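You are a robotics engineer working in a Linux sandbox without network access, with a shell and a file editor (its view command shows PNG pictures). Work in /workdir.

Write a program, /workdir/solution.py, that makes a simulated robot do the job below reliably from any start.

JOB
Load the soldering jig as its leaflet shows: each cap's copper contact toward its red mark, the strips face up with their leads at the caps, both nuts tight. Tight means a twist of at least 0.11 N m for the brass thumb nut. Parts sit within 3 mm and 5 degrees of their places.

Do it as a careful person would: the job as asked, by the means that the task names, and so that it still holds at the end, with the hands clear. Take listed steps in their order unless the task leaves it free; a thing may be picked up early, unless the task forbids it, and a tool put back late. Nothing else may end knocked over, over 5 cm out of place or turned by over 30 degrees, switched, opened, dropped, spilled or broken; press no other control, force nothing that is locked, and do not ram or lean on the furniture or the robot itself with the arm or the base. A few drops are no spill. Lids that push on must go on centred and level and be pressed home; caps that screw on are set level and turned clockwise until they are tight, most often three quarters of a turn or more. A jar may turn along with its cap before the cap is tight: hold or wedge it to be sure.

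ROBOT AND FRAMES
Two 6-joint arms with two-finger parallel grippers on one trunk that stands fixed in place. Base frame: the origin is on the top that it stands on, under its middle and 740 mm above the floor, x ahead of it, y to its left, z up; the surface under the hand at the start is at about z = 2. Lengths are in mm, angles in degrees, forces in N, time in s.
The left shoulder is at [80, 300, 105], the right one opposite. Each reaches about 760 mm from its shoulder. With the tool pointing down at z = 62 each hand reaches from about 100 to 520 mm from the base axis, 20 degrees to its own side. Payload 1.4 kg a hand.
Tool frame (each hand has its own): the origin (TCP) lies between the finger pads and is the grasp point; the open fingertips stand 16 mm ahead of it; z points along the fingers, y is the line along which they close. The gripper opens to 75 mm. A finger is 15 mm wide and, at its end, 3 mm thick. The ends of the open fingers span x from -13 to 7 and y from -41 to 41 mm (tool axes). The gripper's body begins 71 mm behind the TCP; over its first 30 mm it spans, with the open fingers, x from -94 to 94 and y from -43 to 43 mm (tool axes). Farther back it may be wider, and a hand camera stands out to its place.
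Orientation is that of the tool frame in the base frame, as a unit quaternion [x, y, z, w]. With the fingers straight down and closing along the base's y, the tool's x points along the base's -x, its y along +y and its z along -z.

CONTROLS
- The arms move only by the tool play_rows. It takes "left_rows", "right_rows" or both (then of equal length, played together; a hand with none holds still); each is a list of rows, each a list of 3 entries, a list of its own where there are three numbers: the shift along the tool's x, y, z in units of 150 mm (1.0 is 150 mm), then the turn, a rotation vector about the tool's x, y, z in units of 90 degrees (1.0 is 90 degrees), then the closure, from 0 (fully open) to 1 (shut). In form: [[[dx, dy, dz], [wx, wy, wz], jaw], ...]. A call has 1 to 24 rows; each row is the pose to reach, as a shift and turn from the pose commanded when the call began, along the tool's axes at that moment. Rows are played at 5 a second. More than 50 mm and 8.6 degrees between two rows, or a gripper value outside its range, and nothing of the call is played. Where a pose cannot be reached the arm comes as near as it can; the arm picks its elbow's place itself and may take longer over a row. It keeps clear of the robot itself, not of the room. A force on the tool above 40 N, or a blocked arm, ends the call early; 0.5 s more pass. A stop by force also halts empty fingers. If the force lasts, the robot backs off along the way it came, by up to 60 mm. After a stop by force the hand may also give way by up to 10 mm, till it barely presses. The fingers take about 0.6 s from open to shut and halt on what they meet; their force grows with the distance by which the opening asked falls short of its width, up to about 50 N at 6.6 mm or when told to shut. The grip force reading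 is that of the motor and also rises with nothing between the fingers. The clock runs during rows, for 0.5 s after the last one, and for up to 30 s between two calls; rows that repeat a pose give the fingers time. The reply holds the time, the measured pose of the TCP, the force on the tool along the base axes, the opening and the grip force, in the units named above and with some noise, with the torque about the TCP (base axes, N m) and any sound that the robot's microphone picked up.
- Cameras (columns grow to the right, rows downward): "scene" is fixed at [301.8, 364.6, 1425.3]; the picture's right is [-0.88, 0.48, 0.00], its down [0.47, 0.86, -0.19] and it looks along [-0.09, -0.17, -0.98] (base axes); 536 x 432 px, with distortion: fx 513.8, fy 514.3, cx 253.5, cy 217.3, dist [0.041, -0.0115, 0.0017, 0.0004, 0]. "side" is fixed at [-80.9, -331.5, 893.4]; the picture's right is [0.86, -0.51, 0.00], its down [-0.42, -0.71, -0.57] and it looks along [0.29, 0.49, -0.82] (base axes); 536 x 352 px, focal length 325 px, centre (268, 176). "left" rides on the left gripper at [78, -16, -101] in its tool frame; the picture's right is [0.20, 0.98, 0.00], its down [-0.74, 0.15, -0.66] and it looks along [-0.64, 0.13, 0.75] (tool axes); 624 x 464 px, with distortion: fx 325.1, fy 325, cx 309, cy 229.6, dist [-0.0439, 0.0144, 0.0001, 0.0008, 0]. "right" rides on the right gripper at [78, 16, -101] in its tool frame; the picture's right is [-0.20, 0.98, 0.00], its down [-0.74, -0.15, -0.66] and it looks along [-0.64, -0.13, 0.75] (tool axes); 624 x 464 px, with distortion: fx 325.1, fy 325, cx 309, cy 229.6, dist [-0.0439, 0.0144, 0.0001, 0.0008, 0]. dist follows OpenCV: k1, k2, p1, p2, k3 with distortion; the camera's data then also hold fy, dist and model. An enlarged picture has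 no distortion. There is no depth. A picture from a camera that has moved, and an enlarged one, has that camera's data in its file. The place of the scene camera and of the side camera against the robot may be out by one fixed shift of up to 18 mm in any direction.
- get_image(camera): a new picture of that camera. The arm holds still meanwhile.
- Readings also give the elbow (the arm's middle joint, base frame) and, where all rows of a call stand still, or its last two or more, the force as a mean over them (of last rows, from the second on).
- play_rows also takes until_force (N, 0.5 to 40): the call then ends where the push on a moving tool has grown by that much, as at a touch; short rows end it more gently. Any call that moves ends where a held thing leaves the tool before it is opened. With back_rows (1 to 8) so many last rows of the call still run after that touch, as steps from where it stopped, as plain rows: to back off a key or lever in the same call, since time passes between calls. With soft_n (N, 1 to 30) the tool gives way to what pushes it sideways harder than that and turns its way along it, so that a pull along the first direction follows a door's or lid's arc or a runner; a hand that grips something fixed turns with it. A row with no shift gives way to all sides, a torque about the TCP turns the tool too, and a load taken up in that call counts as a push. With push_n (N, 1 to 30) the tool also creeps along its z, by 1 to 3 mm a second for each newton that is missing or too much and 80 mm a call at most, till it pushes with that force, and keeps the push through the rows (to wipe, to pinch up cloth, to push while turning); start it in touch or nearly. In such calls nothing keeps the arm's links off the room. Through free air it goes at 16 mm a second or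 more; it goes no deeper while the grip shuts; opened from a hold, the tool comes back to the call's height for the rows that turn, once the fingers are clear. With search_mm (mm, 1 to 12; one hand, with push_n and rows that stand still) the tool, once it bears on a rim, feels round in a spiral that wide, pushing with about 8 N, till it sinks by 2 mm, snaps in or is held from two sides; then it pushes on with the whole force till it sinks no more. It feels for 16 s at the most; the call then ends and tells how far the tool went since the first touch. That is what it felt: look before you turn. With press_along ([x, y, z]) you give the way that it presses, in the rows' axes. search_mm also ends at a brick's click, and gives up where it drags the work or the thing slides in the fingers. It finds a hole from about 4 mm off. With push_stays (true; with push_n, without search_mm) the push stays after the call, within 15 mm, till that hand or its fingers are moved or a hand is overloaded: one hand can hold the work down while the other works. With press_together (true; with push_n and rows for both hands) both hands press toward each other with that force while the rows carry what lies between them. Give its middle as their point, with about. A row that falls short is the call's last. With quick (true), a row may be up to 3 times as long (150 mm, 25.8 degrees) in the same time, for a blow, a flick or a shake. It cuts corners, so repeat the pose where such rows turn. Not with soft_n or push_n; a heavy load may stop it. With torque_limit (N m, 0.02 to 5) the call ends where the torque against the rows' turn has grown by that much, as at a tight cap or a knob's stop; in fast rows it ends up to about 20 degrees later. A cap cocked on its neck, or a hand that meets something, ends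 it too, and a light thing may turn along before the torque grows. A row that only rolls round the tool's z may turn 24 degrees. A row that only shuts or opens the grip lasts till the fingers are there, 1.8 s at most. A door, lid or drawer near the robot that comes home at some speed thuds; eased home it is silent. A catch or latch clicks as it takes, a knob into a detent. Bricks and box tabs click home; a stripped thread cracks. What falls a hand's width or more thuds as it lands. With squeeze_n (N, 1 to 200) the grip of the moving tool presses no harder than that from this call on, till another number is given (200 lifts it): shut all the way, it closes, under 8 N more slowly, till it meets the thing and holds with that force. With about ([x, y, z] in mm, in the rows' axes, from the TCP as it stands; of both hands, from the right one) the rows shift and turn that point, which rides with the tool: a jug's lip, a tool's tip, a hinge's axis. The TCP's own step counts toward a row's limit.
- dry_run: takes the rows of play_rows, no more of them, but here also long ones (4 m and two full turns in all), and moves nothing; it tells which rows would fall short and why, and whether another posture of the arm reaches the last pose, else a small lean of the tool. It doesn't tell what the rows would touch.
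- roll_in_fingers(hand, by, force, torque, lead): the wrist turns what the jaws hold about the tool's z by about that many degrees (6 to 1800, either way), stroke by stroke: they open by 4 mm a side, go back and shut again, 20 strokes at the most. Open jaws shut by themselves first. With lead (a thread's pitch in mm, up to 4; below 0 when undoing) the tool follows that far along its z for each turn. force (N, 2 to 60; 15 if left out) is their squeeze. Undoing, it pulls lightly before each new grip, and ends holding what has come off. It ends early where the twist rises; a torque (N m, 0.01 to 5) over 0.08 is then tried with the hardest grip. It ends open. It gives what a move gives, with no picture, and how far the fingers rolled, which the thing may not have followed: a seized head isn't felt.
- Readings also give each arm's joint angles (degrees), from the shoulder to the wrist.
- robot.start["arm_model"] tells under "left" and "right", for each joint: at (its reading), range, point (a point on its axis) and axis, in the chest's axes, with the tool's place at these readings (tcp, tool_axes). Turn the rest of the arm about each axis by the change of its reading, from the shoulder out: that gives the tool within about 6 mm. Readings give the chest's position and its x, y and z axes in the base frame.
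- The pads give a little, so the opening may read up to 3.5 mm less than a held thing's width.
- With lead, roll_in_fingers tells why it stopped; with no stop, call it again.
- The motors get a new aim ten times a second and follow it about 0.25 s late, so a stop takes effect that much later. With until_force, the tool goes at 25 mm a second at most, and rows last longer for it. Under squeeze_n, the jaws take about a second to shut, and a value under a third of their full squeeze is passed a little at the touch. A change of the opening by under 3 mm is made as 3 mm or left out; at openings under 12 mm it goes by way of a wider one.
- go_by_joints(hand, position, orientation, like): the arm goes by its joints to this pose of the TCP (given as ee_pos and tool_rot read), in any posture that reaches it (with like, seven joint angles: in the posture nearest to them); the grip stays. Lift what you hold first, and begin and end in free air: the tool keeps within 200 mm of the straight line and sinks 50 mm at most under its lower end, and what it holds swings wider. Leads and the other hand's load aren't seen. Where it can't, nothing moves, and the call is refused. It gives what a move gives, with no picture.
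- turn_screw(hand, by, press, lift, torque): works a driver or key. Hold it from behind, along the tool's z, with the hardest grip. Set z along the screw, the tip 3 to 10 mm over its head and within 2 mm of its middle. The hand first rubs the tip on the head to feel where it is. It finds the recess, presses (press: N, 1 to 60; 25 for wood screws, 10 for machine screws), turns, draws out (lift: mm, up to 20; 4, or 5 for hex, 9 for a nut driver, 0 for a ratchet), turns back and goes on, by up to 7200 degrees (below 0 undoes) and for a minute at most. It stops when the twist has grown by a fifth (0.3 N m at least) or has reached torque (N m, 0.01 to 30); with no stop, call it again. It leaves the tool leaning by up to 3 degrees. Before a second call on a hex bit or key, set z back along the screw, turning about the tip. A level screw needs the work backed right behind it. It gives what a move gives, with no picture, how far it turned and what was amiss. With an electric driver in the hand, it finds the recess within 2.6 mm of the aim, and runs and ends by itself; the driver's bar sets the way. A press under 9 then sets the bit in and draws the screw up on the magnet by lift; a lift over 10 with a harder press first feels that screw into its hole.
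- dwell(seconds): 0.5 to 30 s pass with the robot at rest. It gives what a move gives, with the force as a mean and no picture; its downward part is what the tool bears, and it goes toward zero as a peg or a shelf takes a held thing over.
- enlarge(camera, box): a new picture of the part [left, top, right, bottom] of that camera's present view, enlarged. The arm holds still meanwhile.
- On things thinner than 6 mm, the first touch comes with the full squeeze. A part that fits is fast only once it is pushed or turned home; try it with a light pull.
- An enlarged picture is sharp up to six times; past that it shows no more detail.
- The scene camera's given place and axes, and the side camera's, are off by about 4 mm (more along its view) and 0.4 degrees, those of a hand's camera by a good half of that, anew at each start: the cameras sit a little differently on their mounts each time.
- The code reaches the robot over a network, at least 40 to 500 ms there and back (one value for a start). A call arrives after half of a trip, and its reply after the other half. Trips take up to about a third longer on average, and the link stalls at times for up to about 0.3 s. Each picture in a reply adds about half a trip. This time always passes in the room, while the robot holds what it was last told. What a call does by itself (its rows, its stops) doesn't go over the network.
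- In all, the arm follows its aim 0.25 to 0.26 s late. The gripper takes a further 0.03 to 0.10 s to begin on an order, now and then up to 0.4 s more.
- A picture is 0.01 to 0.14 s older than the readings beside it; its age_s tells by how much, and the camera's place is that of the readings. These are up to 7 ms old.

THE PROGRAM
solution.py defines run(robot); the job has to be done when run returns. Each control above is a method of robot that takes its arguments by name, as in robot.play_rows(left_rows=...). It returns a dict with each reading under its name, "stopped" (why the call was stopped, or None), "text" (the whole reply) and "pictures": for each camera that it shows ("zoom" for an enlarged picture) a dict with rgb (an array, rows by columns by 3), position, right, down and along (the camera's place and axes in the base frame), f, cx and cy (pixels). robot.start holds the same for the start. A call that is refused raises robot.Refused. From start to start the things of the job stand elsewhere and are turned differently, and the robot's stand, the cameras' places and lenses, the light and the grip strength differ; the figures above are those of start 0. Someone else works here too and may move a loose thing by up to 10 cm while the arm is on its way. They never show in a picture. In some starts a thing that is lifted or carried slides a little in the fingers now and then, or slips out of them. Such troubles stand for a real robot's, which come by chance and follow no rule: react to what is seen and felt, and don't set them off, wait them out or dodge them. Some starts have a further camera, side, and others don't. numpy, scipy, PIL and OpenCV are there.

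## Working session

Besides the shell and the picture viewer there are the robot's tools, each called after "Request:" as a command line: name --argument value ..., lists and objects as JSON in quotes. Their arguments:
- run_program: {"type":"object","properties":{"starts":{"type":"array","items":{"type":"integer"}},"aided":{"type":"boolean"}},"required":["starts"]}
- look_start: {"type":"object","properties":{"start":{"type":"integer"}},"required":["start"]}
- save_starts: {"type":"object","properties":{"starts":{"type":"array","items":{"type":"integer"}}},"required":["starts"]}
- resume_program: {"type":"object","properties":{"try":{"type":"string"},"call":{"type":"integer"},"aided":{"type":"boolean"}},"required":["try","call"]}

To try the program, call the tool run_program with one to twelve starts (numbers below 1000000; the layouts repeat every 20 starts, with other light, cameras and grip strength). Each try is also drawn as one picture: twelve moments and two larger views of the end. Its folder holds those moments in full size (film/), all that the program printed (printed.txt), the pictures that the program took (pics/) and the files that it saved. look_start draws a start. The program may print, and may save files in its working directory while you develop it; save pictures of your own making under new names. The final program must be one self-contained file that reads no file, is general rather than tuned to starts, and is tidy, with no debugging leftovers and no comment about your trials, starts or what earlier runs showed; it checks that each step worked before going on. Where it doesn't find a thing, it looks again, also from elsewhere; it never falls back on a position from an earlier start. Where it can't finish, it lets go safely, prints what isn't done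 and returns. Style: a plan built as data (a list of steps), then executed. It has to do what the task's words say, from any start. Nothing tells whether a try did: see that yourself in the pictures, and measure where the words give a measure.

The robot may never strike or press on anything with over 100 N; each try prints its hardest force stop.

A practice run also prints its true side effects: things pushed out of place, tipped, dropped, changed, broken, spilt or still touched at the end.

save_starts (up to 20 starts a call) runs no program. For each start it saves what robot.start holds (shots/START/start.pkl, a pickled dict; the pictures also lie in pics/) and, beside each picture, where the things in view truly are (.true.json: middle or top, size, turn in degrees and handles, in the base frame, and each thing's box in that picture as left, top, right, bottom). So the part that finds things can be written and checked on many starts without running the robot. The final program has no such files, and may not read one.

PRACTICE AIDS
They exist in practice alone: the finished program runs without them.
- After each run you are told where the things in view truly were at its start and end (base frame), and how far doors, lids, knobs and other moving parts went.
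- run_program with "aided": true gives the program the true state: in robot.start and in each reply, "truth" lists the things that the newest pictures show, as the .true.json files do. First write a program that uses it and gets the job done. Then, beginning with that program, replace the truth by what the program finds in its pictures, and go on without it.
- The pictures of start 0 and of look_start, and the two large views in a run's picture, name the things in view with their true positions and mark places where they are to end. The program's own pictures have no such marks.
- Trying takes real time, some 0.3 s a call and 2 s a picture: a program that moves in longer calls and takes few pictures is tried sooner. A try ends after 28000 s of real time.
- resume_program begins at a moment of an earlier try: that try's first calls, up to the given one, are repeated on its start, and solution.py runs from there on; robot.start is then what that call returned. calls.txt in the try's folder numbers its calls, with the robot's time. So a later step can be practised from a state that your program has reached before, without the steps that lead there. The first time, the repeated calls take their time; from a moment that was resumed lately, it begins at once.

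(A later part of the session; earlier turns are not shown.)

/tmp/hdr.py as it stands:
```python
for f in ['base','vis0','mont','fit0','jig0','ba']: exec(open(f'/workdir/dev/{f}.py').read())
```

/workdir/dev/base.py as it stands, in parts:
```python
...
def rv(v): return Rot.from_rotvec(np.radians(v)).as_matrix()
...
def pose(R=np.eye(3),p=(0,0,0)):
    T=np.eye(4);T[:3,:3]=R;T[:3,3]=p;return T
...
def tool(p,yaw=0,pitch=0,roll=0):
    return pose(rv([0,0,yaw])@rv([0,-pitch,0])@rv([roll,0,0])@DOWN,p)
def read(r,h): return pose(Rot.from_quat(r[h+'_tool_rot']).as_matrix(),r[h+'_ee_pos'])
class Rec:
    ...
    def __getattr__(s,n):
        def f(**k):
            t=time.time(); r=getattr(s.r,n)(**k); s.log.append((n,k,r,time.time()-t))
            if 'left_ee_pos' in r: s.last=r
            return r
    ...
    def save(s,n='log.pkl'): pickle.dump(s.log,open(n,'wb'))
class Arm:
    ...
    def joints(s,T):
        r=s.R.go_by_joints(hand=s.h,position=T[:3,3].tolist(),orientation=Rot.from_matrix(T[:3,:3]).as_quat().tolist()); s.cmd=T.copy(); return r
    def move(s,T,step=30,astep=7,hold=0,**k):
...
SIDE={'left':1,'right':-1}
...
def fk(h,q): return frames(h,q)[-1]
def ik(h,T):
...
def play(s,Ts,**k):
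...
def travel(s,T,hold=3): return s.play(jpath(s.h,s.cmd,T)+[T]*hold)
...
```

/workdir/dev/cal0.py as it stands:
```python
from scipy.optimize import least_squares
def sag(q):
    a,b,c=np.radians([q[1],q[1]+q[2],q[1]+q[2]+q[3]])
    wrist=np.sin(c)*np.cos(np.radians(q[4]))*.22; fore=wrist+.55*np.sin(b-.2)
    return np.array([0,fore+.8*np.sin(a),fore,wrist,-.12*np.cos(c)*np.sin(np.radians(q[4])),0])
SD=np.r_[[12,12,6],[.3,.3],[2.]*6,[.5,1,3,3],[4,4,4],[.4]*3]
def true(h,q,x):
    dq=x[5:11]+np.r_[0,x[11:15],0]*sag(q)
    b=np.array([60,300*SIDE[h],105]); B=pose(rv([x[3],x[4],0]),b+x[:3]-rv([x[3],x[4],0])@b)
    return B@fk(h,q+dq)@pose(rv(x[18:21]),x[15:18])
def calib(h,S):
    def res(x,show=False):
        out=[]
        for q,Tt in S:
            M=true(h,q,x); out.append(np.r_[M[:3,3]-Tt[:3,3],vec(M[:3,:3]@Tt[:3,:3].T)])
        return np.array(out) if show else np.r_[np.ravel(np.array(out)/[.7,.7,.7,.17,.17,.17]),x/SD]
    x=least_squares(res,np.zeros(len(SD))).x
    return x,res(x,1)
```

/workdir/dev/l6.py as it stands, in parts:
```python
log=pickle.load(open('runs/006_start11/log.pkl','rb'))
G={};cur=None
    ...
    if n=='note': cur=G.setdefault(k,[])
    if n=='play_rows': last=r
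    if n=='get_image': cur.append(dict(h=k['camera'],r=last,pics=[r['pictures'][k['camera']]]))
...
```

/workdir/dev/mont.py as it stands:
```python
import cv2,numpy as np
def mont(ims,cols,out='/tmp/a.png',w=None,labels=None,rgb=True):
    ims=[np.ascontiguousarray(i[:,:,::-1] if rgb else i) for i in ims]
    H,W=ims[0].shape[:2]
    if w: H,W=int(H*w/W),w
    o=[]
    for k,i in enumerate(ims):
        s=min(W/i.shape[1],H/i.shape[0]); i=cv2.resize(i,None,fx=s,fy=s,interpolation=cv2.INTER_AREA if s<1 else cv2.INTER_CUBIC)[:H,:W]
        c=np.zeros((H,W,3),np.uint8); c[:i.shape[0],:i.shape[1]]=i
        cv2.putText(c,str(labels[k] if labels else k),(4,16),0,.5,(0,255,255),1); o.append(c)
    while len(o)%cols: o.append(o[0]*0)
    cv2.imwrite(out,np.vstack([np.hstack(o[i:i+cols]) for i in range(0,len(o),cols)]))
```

View /tmp/a.png

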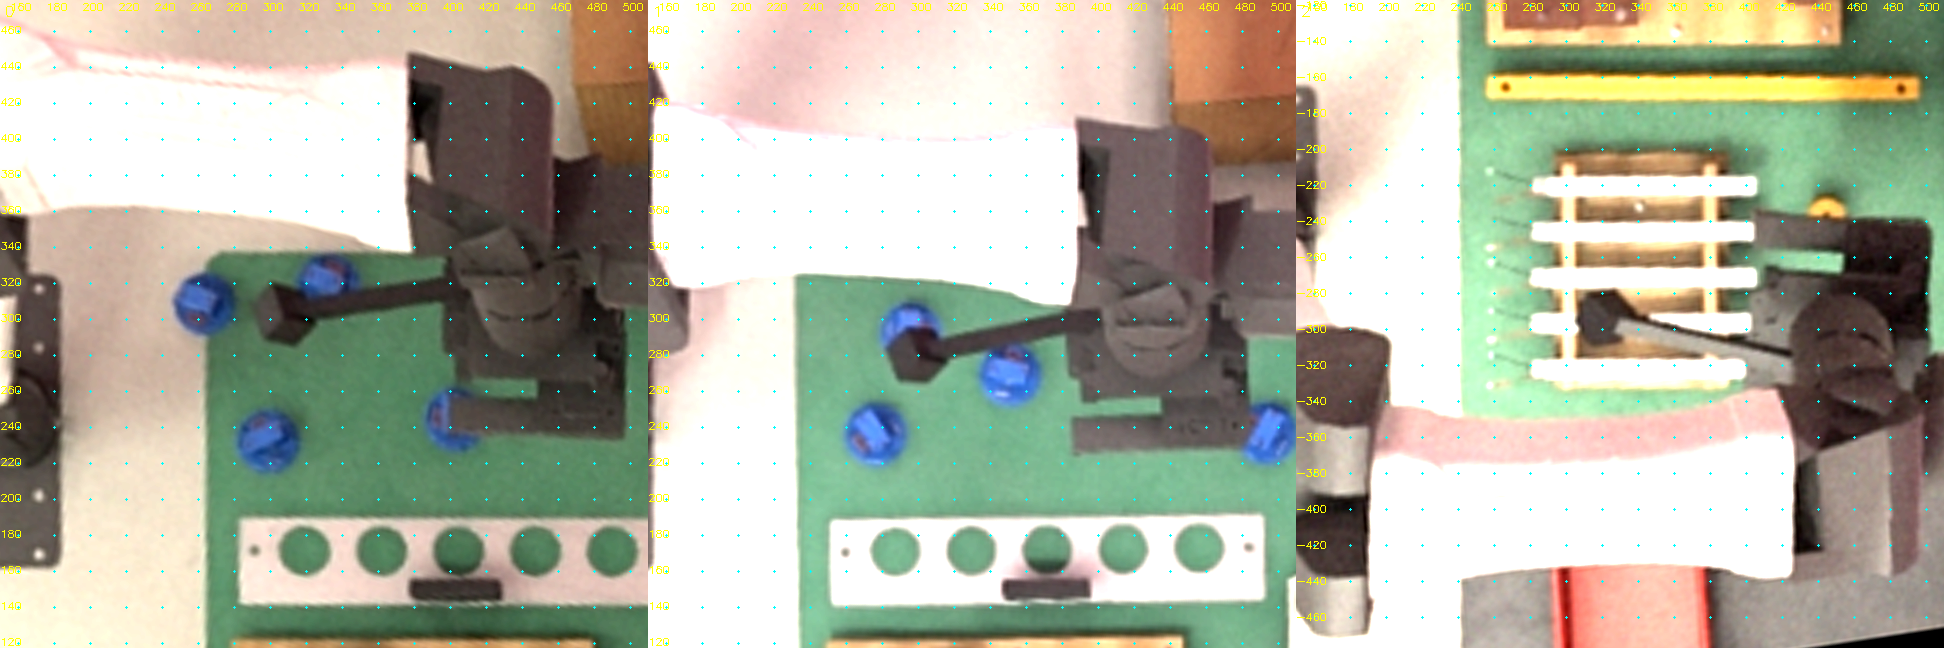

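```bash
cd /workdir; cat > /tmp/s1.py <<'E'
exec(open('/tmp/hdr.py').read()); exec(open('dev/cal0.py').read())
def moves(f):
    log=pickle.load(open(f,'rb')); cmd={h:read(log[0][2],h) for h in SIDE}; prev=log[0][2]; out=[]
    for n,k,r,t in log[1:]:
        if n=='go_by_joints': cmd[k['hand']]=pose(Rot.from_quat(k['orientation']).as_matrix(),k['position'])
        if n=='play_rows':
            for h in SIDE:
                if h+'_rows' in k:
                    rows=k[h+'_rows']; Ts=[cmd[h]@pose(rv(np.array(w)*90),np.array(d)*150) for d,w,j in rows]; cmd[h]=Ts[-1]
                    hold=sum(np.allclose(T,Ts[-1]) for T in Ts)-1
                    out.append((h,ik(h,Ts[-1]),ik(h,read(r,h)),ik(h,read(prev,h)),hold,len(rows)))
        if 'left_ee_pos' in r: prev=r
    return out
if __name__=='__main__':
  import matplotlib; matplotlib.use('Agg'); import matplotlib.pyplot as plt
  fig,ax=plt.subplots(4,6,figsize=(20,11))
  for a,h in enumerate(SIDE):
    for f,c in (('runs/005_start11/log.pkl','b'),('runs/006_start11/log.pkl','g'),('runs/007_start11/log.pkl','r')):
        M=[m for m in moves(f) if m[0]==h and m[4]>=1 and m[1] is not None and m[2] is not None]
        if not M: continue
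        lag=np.array([m[1]-m[2] for m in M]); d=np.array([m[2]-m[3] for m in M]); q=np.array([m[2] for m in M])
        for j in range(6):
            ax[2*a,j].plot(np.sign(d[:,j])*np.sqrt(abs(d[:,j])),lag[:,j],c+'.'); ax[2*a,j].grid(True)
            if c!='r': ax[2*a+1,j].scatter([sag(x)[j] if j in(1,2,3,4) else x[j] for x in q],lag[:,j],c=np.sign(d[:,j]),cmap='coolwarm',s=10)
  plt.tight_layout(); plt.savefig('/tmp/a.png',dpi=90)
E
python3 /tmp/s1.py
```

```text
Traceback (most recent call last):
  File "/tmp/s1.py", line 15, in <module>
    import matplotlib; matplotlib.use('Agg'); import matplotlib.pyplot as plt
    ^^^^^^^^^^^^^^^^^
ModuleNotFoundError: No module named 'matplotlib'
```

View /tmp/a.png

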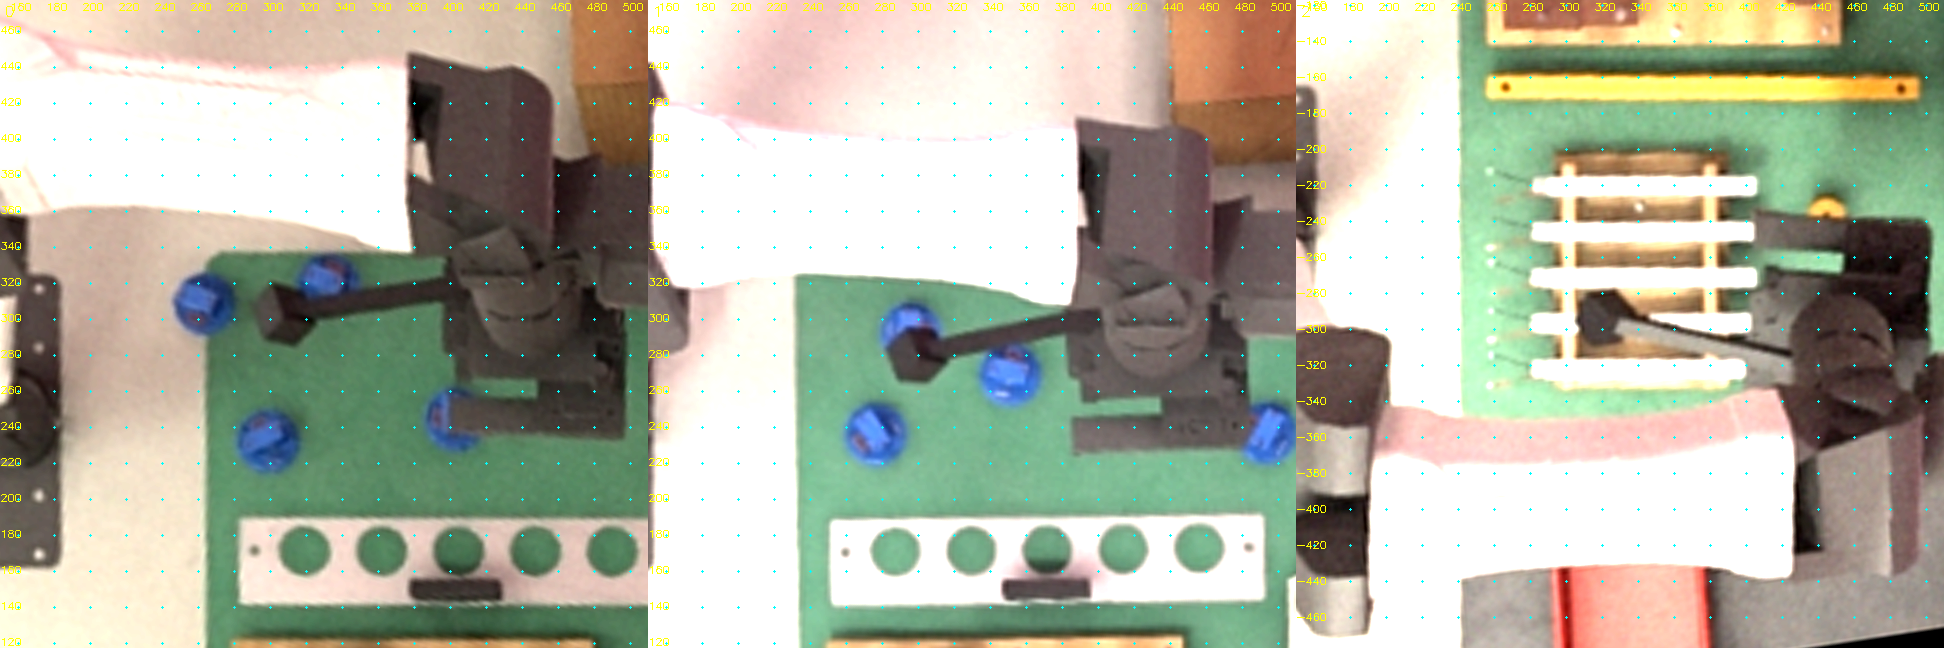

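```bash
cd /workdir; cat >> dev/mont.py <<'E'
def plot(series,w=330,h=260,title='',line=False,yr=None):
    im=np.full((h,w,3),255,np.uint8); X=np.concatenate([s[0] for s in series]);Y=np.concatenate([s[1] for s in series])
    x0,x1=X.min(),X.max()+1e-9; y0,y1=yr or (Y.min(),Y.max()+1e-9)
    f=lambda x,y:(int(35+(x-x0)/(x1-x0)*(w-45)),int(h-20-(y-y0)/(y1-y0)*(h-40)))
    cv2.line(im,f(x0,0),f(x1,0),(190,)*3); cv2.line(im,f(0,y0),f(0,y1),(190,)*3)
    for x,y,c in series:
        for a,b in zip(x,y): cv2.circle(im,f(a,b),2,c,-1)
        if line: cv2.polylines(im,[np.array([f(a,b) for a,b in zip(x,y)])],False,c)
    for y in np.linspace(y0,y1,5): cv2.putText(im,'%.2f'%y,(0,f(0,y)[1]+3),0,.33,(0,0,0))
    for x in np.linspace(x0,x1,4): cv2.putText(im,'%.1f'%x,(f(x,0)[0]-15,h-4),0,.33,(0,0,0))
    cv2.putText(im,title,(60,12),0,.4,(0,0,0)); return im
E
cat > /tmp/s2.py <<'E'
exec(open('/tmp/s1.py').read().split("if __name__")[0])
ims=[]
for a,h in enumerate(SIDE):
    D=[]
    for f,c in (('runs/005_start11/log.pkl',(0,0,255)),('runs/006_start11/log.pkl',(0,160,0)),('runs/007_start11/log.pkl',(255,0,0))):
        M=[m for m in moves(f) if m[0]==h and m[4]>=1 and m[1] is not None and m[2] is not None]
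        if M: D.append((np.array([m[1]-m[2] for m in M]),np.array([m[2]-m[3] for m in M]),np.array([m[2] for m in M]),c))
    ims+=[plot([(np.sign(d[:,j])*abs(d[:,j])**.33,lag[:,j],c) for lag,d,q,c in D],title=f'{h} {j} lag vs cbrt move') for j in range(6)]
    ims+=[plot([(np.array([sag(x)[j] if j in(1,2,3,4) else x[j] for x in q])[s*d[:,j]>1],lag[s*d[:,j]>1,j],(255,0,0) if s>0 else (0,0,255)) for lag,d,q,c in D[:2] for s in(1,-1)],title='vs sag') for j in range(6)]
mont(ims,6)
E
python3 /tmp/s2.py; cat dev/e4.py
```

```text
def run(robot):
    R=Rec(robot); rng=np.random.default_rng(2); L=Arm(R,'left'); h='left'
    def e(T): return np.r_[ik(h,L.now())-ik(h,T)],L.err(T)[:3]
    try:
        for k in range(3):
            T=tool([rng.uniform(250,350),rng.uniform(-50,200),90],rng.uniform(-90,0)); L.travel(T,0); print('dwell',*e(T))
            for i in range(8): R.dwell(seconds=.5 if i<5 else 3); print('   ',R.last['time'],*e(T))
        for k in range(3):
            T=tool([rng.uniform(250,350),rng.uniform(-50,200),90],rng.uniform(-90,0)); L.travel(T,6); print('iter',*e(T))
            for i in range(8):
                q=ik(h,L.cmd)-.7*e(T)[0]; L.play([fk(h,q)]*4); print('   ',R.last['time'],*e(T),ik(h,L.cmd)-ik(h,T))
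        for k in range(6):
            T=tool([rng.uniform(250,350),rng.uniform(-50,200),90],rng.uniform(-90,0)); L.travel(T,6); print('dither',*e(T))
            for amp in (.5,.5,1.):
                q=ik(h,T); L.play([fk(h,q+amp*np.array([.6,.6,.8,1.5,1.5,1.5])*(1-i/14)*(-1)**i) for i in range(14)]+[T]*2); print('   ',R.last['time'],*e(T))
        for k in range(3):
            T=tool([rng.uniform(250,350),rng.uniform(-50,200),100],rng.uniform(-90,0)); L.travel(T,6); print('descend',*e(T))
            for i in range(6):
                U=T.copy(); T=pose(p=[0,0,-3])@T; L.play([pose(p=[0,0,-j*.5])@U for j in range(1,7)]); print('   ',R.last['time'],*e(T))
    finally: R.save()
```

View /tmp/a.png

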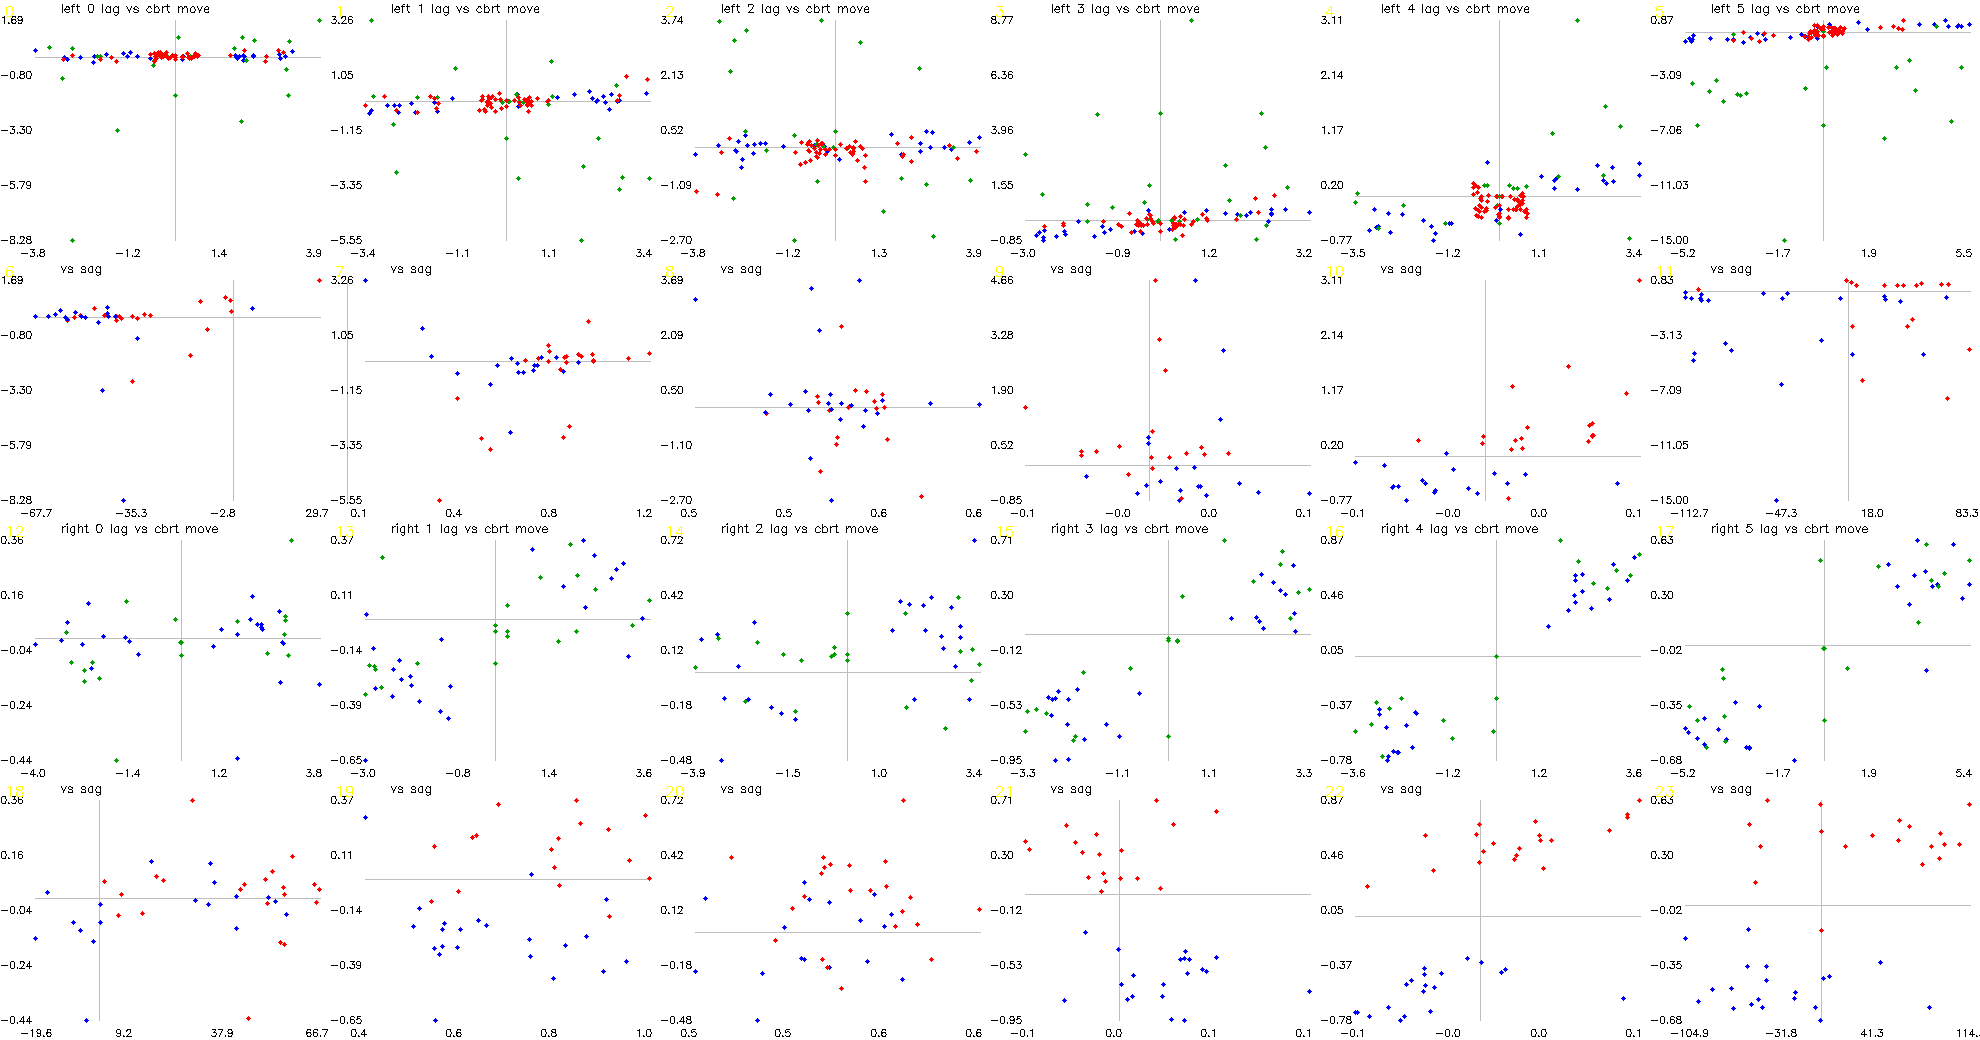

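```bash
cd /workdir; cat > /tmp/s3.py <<'E'
exec(open('/tmp/s1.py').read().split("if __name__")[0])
log=pickle.load(open('runs/006_start11/log.pkl','rb'))
rs=[(k,r) for n,k,r,t in log if n=='play_rows']
for m,(k,r) in zip(moves('runs/006_start11/log.pkl'),rs):
    if m[0]=='left': print(m[5],m[1],m[1]-m[2],r['stopped'],[x for x in r if x not in log[0][2]],repr(r['text'][:150]))
print(rs[12][1]['text'])
E
python3 /tmp/s3.py
```

```text
5 [-0.24 24.84 72.95 81.75 -0.46 -0.59] [ 0.03 -0.03  0.04 -0.01 -0.    0.03] None ['left_mean force', 'right_mean force', "left joints allow a turn about the tool's z of"] 'time: 1.7\nleft_ee_pos: [399.8, 296.6, 130.2]\nleft_tool_rot: [-0.003, 1.0, -0.004, 0.004]\nleft_contact_force: [-1.7, -0.2, -0.3]\nleft_mean force: [-0.0'
5 [-0.24 24.84 72.95 81.75 -0.46 -0.59] [ 0.06 -0.    0.    0.   -0.    0.06] None ['left_mean force', 'right_mean force', "left joints allow a turn about the tool's z of"] 'time: 8.6\nleft_ee_pos: [399.7, 296.4, 130.2]\nleft_tool_rot: [-0.003, 1.0, -0.004, 0.004]\nleft_contact_force: [0.1, -0.4, -0.1]\nleft_mean force: [-0.13'
5 [-0.24 24.84 72.95 81.75 -0.46 -0.59] [ 0.07 -0.    0.    0.   -0.    0.07] None ['left_mean force', 'right_mean force', "left joints allow a turn about the tool's z of"] 'time: 15.5\nleft_ee_pos: [399.7, 296.3, 130.2]\nleft_tool_rot: [-0.003, 1.0, -0.004, 0.004]\nleft_contact_force: [-0.6, 1.0, 0.8]\nleft_mean force: [0.1, '
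5 [-0.24 24.84 72.95 81.75 -0.46 -0.59] [ 0.07  0.   -0.03  0.02 -0.    0.07] None ['left_mean force', 'right_mean force', "left joints allow a turn about the tool's z of"] 'time: 22.3\nleft_ee_pos: [399.7, 296.3, 130.1]\nleft_tool_rot: [-0.003, 1.0, -0.004, 0.004]\nleft_contact_force: [0.5, 0.0, -0.2]\nleft_mean force: [-0.07'
5 [-0.24 24.84 72.95 81.75 -0.46 -0.59] [ 0.09 -0.05  0.1  -0.05 -0.   -0.03] None ['left_mean force', 'right_mean force', "left joints allow a turn about the tool's z of"] 'time: 29.2\nleft_ee_pos: [399.9, 296.3, 130.3]\nleft_tool_rot: [-0.002, 1.0, -0.004, 0.004]\nleft_contact_force: [-0.7, 0.0, -0.9]\nleft_mean force: [-0.0'
5 [-0.24 24.84 72.95 81.75 -0.46 -0.59] [ 0.01 -0.05  0.1  -0.05 -0.    0.01] None ['left_mean force', 'right_mean force', "left joints allow a turn about the tool's z of"] 'time: 36.1\nleft_ee_pos: [399.9, 296.7, 130.3]\nleft_tool_rot: [-0.003, 1.0, -0.004, 0.004]\nleft_contact_force: [-0.5, 0.0, 0.3]\nleft_mean force: [0.18,'
16 [-42.47  26.45  66.12  87.43   0.   -42.47] [ 0.43  0.17 -0.07  0.22  0.18 -0.15] None ['left_mean force', 'right_mean force', "left joints allow a turn about the tool's z of"] 'time: 46.5\nleft_ee_pos: [298.1, 37.6, 150.7]\nleft_tool_rot: [0.005, 1.0, -0.003, 0.001]\nleft_contact_force: [-2.8, 2.9, -1.0]\nleft_mean force: [-3.39,'
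20 [-51.71  27.07  65.21  87.72   0.    38.29] [ 0.02 -0.12  0.36  0.02  0.2   0.42] None ['left_mean force', 'right_mean force', "left joints allow a turn about the tool's z of"] 'time: 52.7\nleft_ee_pos: [300.0, 38.5, 150.5]\nleft_tool_rot: [0.705, 0.71, -0.002, 0.002]\nleft_contact_force: [-1.0, 2.6, -1.4]\nleft_mean force: [-2.04'
14 [-47.04  30.    60.77  89.22   0.    -2.04] [ 0.4   1.61 -2.7   1.54  0.19 -4.5 ] None ['left hand out of reach, approached as far as the arm can', "left joints allow a turn about the tool's z of"] 'time: 56.3\nleft_ee_pos: [297.9, 42.9, 148.6]\nleft_tool_rot: [0.422, 0.907, -0.003, 0.003]\nleft_contact_force: [-3.0, 3.0, -1.4]\nleft_wrist_torque: [-0'
20 [-40.17  18.8   76.9   84.3    0.   -85.17] [-0.13  0.16 -1.09  0.72  0.14 -4.27] None ['left_mean force', 'right_mean force', "left joints allow a turn about the tool's z of"] 'time: 62.6\nleft_ee_pos: [297.3, 43.3, 146.3]\nleft_tool_rot: [-0.349, 0.937, 0.001, -0.002]\nleft_contact_force: [1.3, -1.4, 1.0]\nleft_mean force: [1.97'
12 [ -40.61   14.35   82.68   82.96    0.   -110.61] [-0.35  0.15 -0.89  0.57  0.19 -4.43] None ['left_mean force', 'right_mean force', "left joints allow a turn about the tool's z of"] 'time: 67.3\nleft_ee_pos: [297.3, 43.0, 147.0]\nleft_tool_rot: [-0.544, 0.839, 0.001, -0.002]\nleft_contact_force: [2.6, -1.8, 0.8]\nleft_mean force: [2.92'
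5 [ -40.61   14.35   82.68   82.96    0.   -110.61] [-0.16  0.28 -0.97  0.77  0.14 -4.08] None ['left_mean force', 'right_mean force', "left joints allow a turn about the tool's z of"] 'time: 74.8\nleft_ee_pos: [297.1, 41.9, 147.4]\nleft_tool_rot: [-0.545, 0.838, -0.001, -0.001]\nleft_contact_force: [-0.9, 1.3, -1.8]\nleft_mean force: [-0'
23 [-37.42 -18.47 130.83  58.51  19.16   2.76] [-2.9   0.19 -0.94  2.89  1.59 -6.43] None ['left_mean force', 'right_mean force', "left joints allow a turn about the tool's z of"] 'time: 80.3\nleft_ee_pos: [246.2, 241.0, 79.7]\nleft_tool_rot: [0.352, 0.918, 0.127, 0.128]\nleft_contact_force: [0.6, -1.7, 0.8]\nleft_mean force: [0.72, '
15 [ 31.36 -18.56 135.15  60.78 -27.7   41.79] [ 1.69 -5.55  3.09  2.4  -0.11 -2.04] None ['left_mean force', 'right_mean force', "left joints allow a turn about the tool's z of"] 'time: 85.2\nleft_ee_pos: [243.5, 347.0, 59.0]\nleft_tool_rot: [0.125, 0.963, -0.178, 0.16]\nleft_contact_force: [1.5, 0.5, 1.2]\nleft_mean force: [0.29, 0'
24 [  7.11   3.07 114.78  81.61   4.27 -88.38] [ 0.39 -3.53  3.14  1.46 -0.74 -3.71] None ['left_mean force', 'right_mean force', "left joints allow a turn about the tool's z of"] 'time: 91.9\nleft_ee_pos: [275.8, 296.1, 74.4]\nleft_tool_rot: [0.701, -0.694, -0.134, 0.097]\nleft_contact_force: [-2.3, 0.2, -0.5]\nleft_mean force: [-2.'
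24 [-43.84 -15.2  137.28  56.03  29.37  48.62] [-3.19  1.04 -1.68  4.11  1.19 -6.68] None ["left joints allow a turn about the tool's z of"] 'time: 98.5\nleft_ee_pos: [267.6, 267.3, 71.6]\nleft_tool_rot: [0.712, 0.657, 0.247, 0.014]\nleft_contact_force: [1.4, -1.5, 0.7]\nleft_wrist_torque: [-0.0'
10 [-48.09 -16.72 139.15  53.9   31.47  60.04] [-3.33  1.32 -1.87  4.63  1.12 -7.68] None ['left_mean force', 'right_mean force', "left joints allow a turn about the tool's z of"] 'time: 101.3\nleft_ee_pos: [276.3, 253.3, 75.6]\nleft_tool_rot: [0.791, 0.55, 0.269, 0.012]\nleft_contact_force: [0.4, 0.2, 0.5]\nleft_mean force: [0.9, -0'
24 [-16.18  -9.11 127.16  64.65  27.6  -53.22] [-1.75 -1.48  0.47  4.66 -0.48 -6.71] None ['left_mean force', 'right_mean force', "left joints allow a turn about the tool's z of"] 'time: 108.0\nleft_ee_pos: [268.0, 298.2, 63.9]\nleft_tool_rot: [-0.27, 0.932, 0.205, 0.13]\nleft_contact_force: [-0.9, -0.2, -0.3]\nleft_mean force: [-1.7'
2 [-16.18  -9.11 127.16  64.65  27.6  -53.22] [-1.75 -1.48  0.47  4.66 -0.48 -6.71] None ['left_mean force', 'right_mean force', "left joints allow a turn about the tool's z of"] 'time: 109.3\nleft_ee_pos: [268.0, 298.2, 63.9]\nleft_tool_rot: [-0.27, 0.932, 0.205, 0.13]\nleft_contact_force: [-0.8, -0.3, -0.1]\nleft_mean force: [-0.7'
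12 [-45.85 -38.57 142.17  69.06  38.08 -64.78] [ -8.28   3.26  -2.59   8.77   3.11 -15.  ] None ['left_mean force', 'right_mean force', "left joints allow a turn about the tool's z of"] 'time: 113.5\nleft_ee_pos: [208.5, 271.3, 77.4]\nleft_tool_rot: [-0.144, 0.934, 0.119, 0.306]\nleft_contact_force: [0.6, 0.3, 1.1]\nleft_mean force: [0.09,'
20 [  -9.35   -4.78  123.85   56.1    -7.97 -111.62] [-0.57 -3.09  2.22 -0.06  0.05 -4.99] None ['left_mean force', 'right_mean force', "left joints allow a turn about the tool's z of"] 'time: 119.3\nleft_ee_pos: [329.6, 192.6, 67.2]\nleft_tool_rot: [0.75, -0.657, 0.066, 0.041]\nleft_contact_force: [-2.9, 0.8, -1.4]\nleft_mean force: [-2.3'
24 [ -1.73  16.45  93.95  64.47 -21.29  37.55] [ 0.9  -3.07  3.69 -0.81 -0.15 -2.52] None ['left_mean force', 'right_mean force', "left joints allow a turn about the tool's z of"] 'time: 127.0\nleft_ee_pos: [404.2, 250.6, 86.1]\nleft_tool_rot: [0.365, 0.912, -0.16, 0.099]\nleft_contact_force: [-4.0, 0.1, -1.2]\nleft_mean force: [-3.6'
2 [ -1.73  16.45  93.95  64.47 -21.29  37.55] [ 0.9  -3.09  3.74 -0.84 -0.15 -2.52] None ['left_mean force', 'right_mean force', "left joints allow a turn about the tool's z of"] 'time: 128.2\nleft_ee_pos: [404.3, 250.6, 86.2]\nleft_tool_rot: [0.365, 0.912, -0.16, 0.099]\nleft_contact_force: [-3.2, 0.3, -0.4]\nleft_mean force: [-3.3'
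18 [-33.68  -1.39 122.22  49.09   6.92  79.08] [-0.97 -0.92 -0.01  1.15  1.23 -4.19] None ['left_mean force', 'right_mean force', "left joints allow a turn about the tool's z of"] 'time: 134.7\nleft_ee_pos: [340.4, 191.2, 58.8]\nleft_tool_rot: [0.841, 0.531, 0.083, 0.06]\nleft_contact_force: [1.1, -1.4, -0.3]\nleft_mean force: [1.93,'
12 [-42.57  18.24  99.53  63.04  23.05  46.61] [ 0.02  0.63 -1.49  3.17  0.37 -4.57] None ['left_mean force', 'right_mean force', "left joints allow a turn about the tool's z of"] 'time: 139.8\nleft_ee_pos: [361.6, 152.8, 77.0]\nleft_tool_rot: [0.714, 0.672, 0.197, -0.002]\nleft_contact_force: [-1.7, 1.8, 0.1]\nleft_mean force: [-1.8'
22 [-10.48  21.05  90.47  72.09  -3.97 -22.06] [ 0.72 -2.62  3.45 -0.23 -0.56 -3.49] None ['left_mean force', 'right_mean force', "left joints allow a turn about the tool's z of"] 'time: 147.0\nleft_ee_pos: [371.4, 214.0, 79.7]\nleft_tool_rot: [-0.065, 0.997, -0.022, -0.033]\nleft_contact_force: [0.8, 0.1, -0.2]\nleft_mean force: [-0'
6 [  0.     2.55 100.85  76.59  -0.     0.  ] [ 0.77 -2.86  2.33  0.87  0.35 -2.55] None ['left_mean force', 'right_mean force', "left joints allow a turn about the tool's z of"] 'time: 150.8\nleft_ee_pos: [314.6, 297.5, 126.5]\nleft_tool_rot: [0.029, 1.0, -0.003, 0.003]\nleft_contact_force: [3.8, 0.1, 0.0]\nleft_mean force: [2.24, '
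time: 42.4
left_ee_pos: [399.9, 296.7, 130.3]
left_tool_rot: [-0.003, 1.0, -0.004, 0.003]
left_contact_force: [1.3, 0.3, -0.4]
left_mean force: [0.19, -0.14, -0.04]
left_wrist_torque: [0.01, 0.0, 0.0]
left_gripper_width: 30.1
left_finger_force: 0.0
left_joint angles: [0.3, 24.8, 0.0, 73.0, 81.7, 89.6, 0.6]
left_elbow: [190.8, 299.0, 345.1]
right_ee_pos: [300.3, -114.0, 112.5]
right_tool_rot: [-0.671, 0.681, 0.209, 0.205]
right_contact_force: [2.5, 0.4, 1.8]
right_mean force: [2.62, 0.64, 0.88]
right_wrist_torque: [-0.08, 0.04, -0.01]
right_gripper_width: 74.9
right_finger_force: 0.1
right_joint angles: [28.2, -4.4, 0.0, 113.3, 53.4, 60.4, -56.3]
right_elbow: [59.9, -300.0, 367.9]
right joints allow a turn about the tool's z of: [190.0, -60.0]
chest position: [0.0, -0.1, 105.0]
chest axes: [[1.0, 0.0, 0.0], [0.0, 1.0, 0.0], [0.0, 0.0, 1.0]]
```

```bash
cd /workdir; cat > dev/e5.py <<'E'
def run(robot):
    R=Rec(robot); L=Arm(R,'left'); h='left'
    try:
        T=tool([300,130,100],0); L.travel(T,6); q0=ik(h,T); s=np.array([.5,.7,.7,1,1,1])
        for a in np.r_[np.arange(0,1.3,.07),np.arange(1.3,-1.3,-.1),np.arange(-1.3,1.3,.25),np.arange(1.3,-1.3,-.4)]:
            L.play([fk(h,q0+a*s)]*2)
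    finally: R.save()
E
cat dev/base.py dev/e5.py > solution.py
```

```text
(no output)
```

Request:
run_program --starts '[11,5,1]'

```text
start 11: the program ran to its end; ended at 82 s after 64 calls; force stops 0; side effects: none; picture: runs/008_start11/film.png
truly, at the start (base frame, mm): blue switch cap middle [256.0, 280.0, 8.0], turned 42.0 degrees; short led strip middle [309.0, -264.0, 27.0], turned 180.0 degrees; blue switch cap middle [257.0, 356.0, 8.0], turned 108.0 degrees; short led strip middle [309.0, -295.0, 27.0], turned 180.0 degrees; blue switch cap middle [333.0, 295.0, 8.0], turned 29.0 degrees; short led strip middle [309.0, -326.0, 27.0], turned 180.0 degrees; blue switch cap middle [327.0, 386.0, 8.0], turned 67.0 degrees; short led strip middle [309.0, -357.0, 27.0], turned 180.0 degrees; blue switch cap middle [563.0, 265.0, 8.0], turned -157.0 degrees; short led strip middle [309.0, -388.0, 27.0], turned 180.0 degrees; keeper plate middle [362.0, 194.0, 13.0], turned -4.0 degrees; pressure bar middle [363.0, -199.0, 9.0], turned 0.0 degrees; brass thumb nut middle [447.0, -288.0, 9.0], turned 63.0 degrees; brass thumb nut middle [498.0, -352.0, 9.0], turned 111.0 degrees; scrap tray middle [315.0, -570.0, 16.0], turned -87.0 degrees; jig leaflet middle [633.0, -72.0, 135.0], turned -90.0 degrees
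truly, at the end (base frame, mm): blue switch cap middle [256.0, 280.0, 8.0], turned 42.0 degrees; short led strip middle [309.0, -264.0, 27.0], turned 180.0 degrees; blue switch cap middle [257.0, 356.0, 8.0], turned 108.0 degrees; short led strip middle [309.0, -295.0, 27.0], turned 180.0 degrees; blue switch cap middle [333.0, 295.0, 8.0], turned 29.0 degrees; short led strip middle [309.0, -326.0, 27.0], turned 180.0 degrees; blue switch cap middle [327.0, 386.0, 8.0], turned 67.0 degrees; short led strip middle [309.0, -357.0, 27.0], turned 180.0 degrees; blue switch cap middle [563.0, 265.0, 8.0], turned -157.0 degrees; short led strip middle [309.0, -388.0, 27.0], turned 180.0 degrees; keeper plate middle [362.0, 194.0, 13.0], turned -4.0 degrees; pressure bar middle [363.0, -199.0, 9.0], turned 0.0 degrees; brass thumb nut middle [447.0, -288.0, 9.0], turned 63.0 degrees; brass thumb nut middle [498.0, -352.0, 9.0], turned 111.0 degrees; scrap tray middle [315.0, -570.0, 16.0], turned -87.0 degrees; jig leaflet middle [633.0, -72.0, 135.0], turned -90.0 degrees

start 5: the program ran to its end; ended at 67 s after 64 calls; force stops 0; side effects: none; picture: runs/008_start5/film.png
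truly, at the start (base frame, mm): blue switch cap middle [236.0, 286.0, 8.0], turned 116.0 degrees; short led strip middle [310.0, -264.0, 27.0], turned 180.0 degrees; blue switch cap middle [192.0, 379.0, 8.0], turned -113.0 degrees; short led strip middle [310.0, -295.0, 27.0], turned 180.0 degrees; blue switch cap middle [363.0, 301.0, 8.0], turned 178.0 degrees; short led strip middle [310.0, -326.0, 27.0], turned 180.0 degrees; blue switch cap middle [277.0, 392.0, 8.0], turned 67.0 degrees; short led strip middle [310.0, -357.0, 27.0], turned 180.0 degrees; blue switch cap middle [449.0, 329.0, 8.0], turned -77.0 degrees; short led strip middle [310.0, -388.0, 27.0], turned 180.0 degrees; keeper plate middle [365.0, 205.0, 13.0], turned 0.0 degrees; pressure bar middle [346.0, -202.0, 9.0], turned 8.0 degrees; brass thumb nut middle [498.0, -279.0, 9.0], turned 81.0 degrees; brass thumb nut middle [599.0, -342.0, 9.0], turned 120.0 degrees; scrap tray middle [315.0, -570.0, 16.0], turned -87.0 degrees; carton of jig spares middle [580.0, 580.0, 50.0], turned -87.0 degrees
truly, at the end (base frame, mm): blue switch cap middle [236.0, 286.0, 8.0], turned 116.0 degrees; short led strip middle [310.0, -264.0, 27.0], turned 180.0 degrees; blue switch cap middle [192.0, 379.0, 8.0], turned -113.0 degrees; short led strip middle [310.0, -295.0, 27.0], turned 180.0 degrees; blue switch cap middle [363.0, 301.0, 8.0], turned 178.0 degrees; short led strip middle [310.0, -326.0, 27.0], turned 180.0 degrees; blue switch cap middle [277.0, 392.0, 8.0], turned 67.0 degrees; short led strip middle [310.0, -357.0, 27.0], turned 180.0 degrees; blue switch cap middle [449.0, 329.0, 8.0], turned -77.0 degrees; short led strip middle [310.0, -388.0, 27.0], turned 180.0 degrees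; keeper plate middle [365.0, 205.0, 13.0], turned 0.0 degrees; pressure bar middle [346.0, -202.0, 9.0], turned 8.0 degrees; brass thumb nut middle [498.0, -279.0, 9.0], turned 81.0 degrees; brass thumb nut middle [599.0, -342.0, 9.0], turned 120.0 degrees; scrap tray middle [315.0, -570.0, 16.0], turned -87.0 degrees; jig leaflet middle [634.0, -10.0, 135.0], turned -90.0 degrees

start 1: the program ran to its end; ended at 65 s after 64 calls; force stops 0; side effects: none; picture: runs/008_start1/film.png
truly, at the start (base frame, mm): blue switch cap middle [248.0, 337.0, 8.0], turned -152.0 degrees; short led strip middle [309.0, -264.0, 27.0], turned 180.0 degrees; blue switch cap middle [262.0, 408.0, 8.0], turned 165.0 degrees; short led strip middle [309.0, -295.0, 27.0], turned 180.0 degrees; blue switch cap middle [325.0, 324.0, 8.0], turned 164.0 degrees; short led strip middle [309.0, -326.0, 27.0], turned 180.0 degrees; blue switch cap middle [394.0, 413.0, 8.0], turned 33.0 degrees; short led strip middle [309.0, -357.0, 27.0], turned 180.0 degrees; blue switch cap middle [429.0, 287.0, 8.0], turned -92.0 degrees; short led strip middle [309.0, -388.0, 27.0], turned 180.0 degrees; keeper plate middle [365.0, 205.0, 13.0], turned 0.0 degrees; pressure bar middle [374.0, -186.0, 9.0], turned 0.0 degrees; brass thumb nut middle [451.0, -259.0, 9.0], turned -111.0 degrees; brass thumb nut middle [535.0, -280.0, 9.0], turned -147.0 degrees; scrap tray middle [315.0, -570.0, 16.0], turned -87.0 degrees; carton of jig spares middle [580.0, 580.0, 50.0], turned -87.0 degrees
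truly, at the end (base frame, mm): blue switch cap middle [248.0, 337.0, 8.0], turned -152.0 degrees; short led strip middle [309.0, -264.0, 27.0], turned 180.0 degrees; blue switch cap middle [262.0, 408.0, 8.0], turned 165.0 degrees; short led strip middle [309.0, -295.0, 27.0], turned 180.0 degrees; blue switch cap middle [325.0, 324.0, 8.0], turned 164.0 degrees; short led strip middle [309.0, -326.0, 27.0], turned 180.0 degrees; blue switch cap middle [394.0, 413.0, 8.0], turned 33.0 degrees; short led strip middle [309.0, -357.0, 27.0], turned 180.0 degrees; blue switch cap middle [429.0, 287.0, 8.0], turned -92.0 degrees; short led strip middle [309.0, -388.0, 27.0], turned 180.0 degrees; keeper plate middle [365.0, 205.0, 13.0], turned 0.0 degrees; pressure bar middle [374.0, -186.0, 9.0], turned 0.0 degrees; brass thumb nut middle [451.0, -259.0, 9.0], turned -111.0 degrees; brass thumb nut middle [535.0, -280.0, 9.0], turned -147.0 degrees; scrap tray middle [315.0, -570.0, 16.0], turned -87.0 degrees; jig leaflet middle [638.0, 0.0, 135.0], turned -90.0 degrees
```

```bash
cd /workdir; cat > /tmp/s4.py <<'E'
exec(open('/tmp/s1.py').read().split("if __name__")[0])
ims=[]
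for s in (11,5,1):
    M=moves(f'runs/008_start{s}/log.pkl'); c=np.array([m[1] for m in M]); q=np.array([m[2] for m in M]); q-=c[0]; c-=c[0]
    n=np.arange(len(c)); ims+=[plot([(n,c[:,j],(0,0,255)),(n,q[:,j],(255,0,0))],line=True,w=640,h=330,title=f'{s} j{j}') for j in range(6)]
    log=pickle.load(open(f'runs/008_start{s}/log.pkl','rb')); print(np.mean([l[3] for l in log[2:]]))
mont(ims,3)
E
python3 /tmp/s4.py; ls -la --time-style=full-iso runs/008*/log.pkl solution.py
```

```text
0.633335896900722
0.5578171185084752
0.5326631220560225
-rw-r--r-- 1 agent agent 3133961 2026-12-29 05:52:04.225039506 +0000 runs/008_start1/log.pkl
-rw-r--r-- 1 agent agent 3134084 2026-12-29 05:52:10.091099341 +0000 runs/008_start11/log.pkl
-rw-r--r-- 1 agent agent 3134005 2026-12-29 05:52:06.105959111 +0000 runs/008_start5/log.pkl
-rw-r--r-- 1 agent agent    4708 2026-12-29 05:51:05.254079566 +0000 solution.py
```

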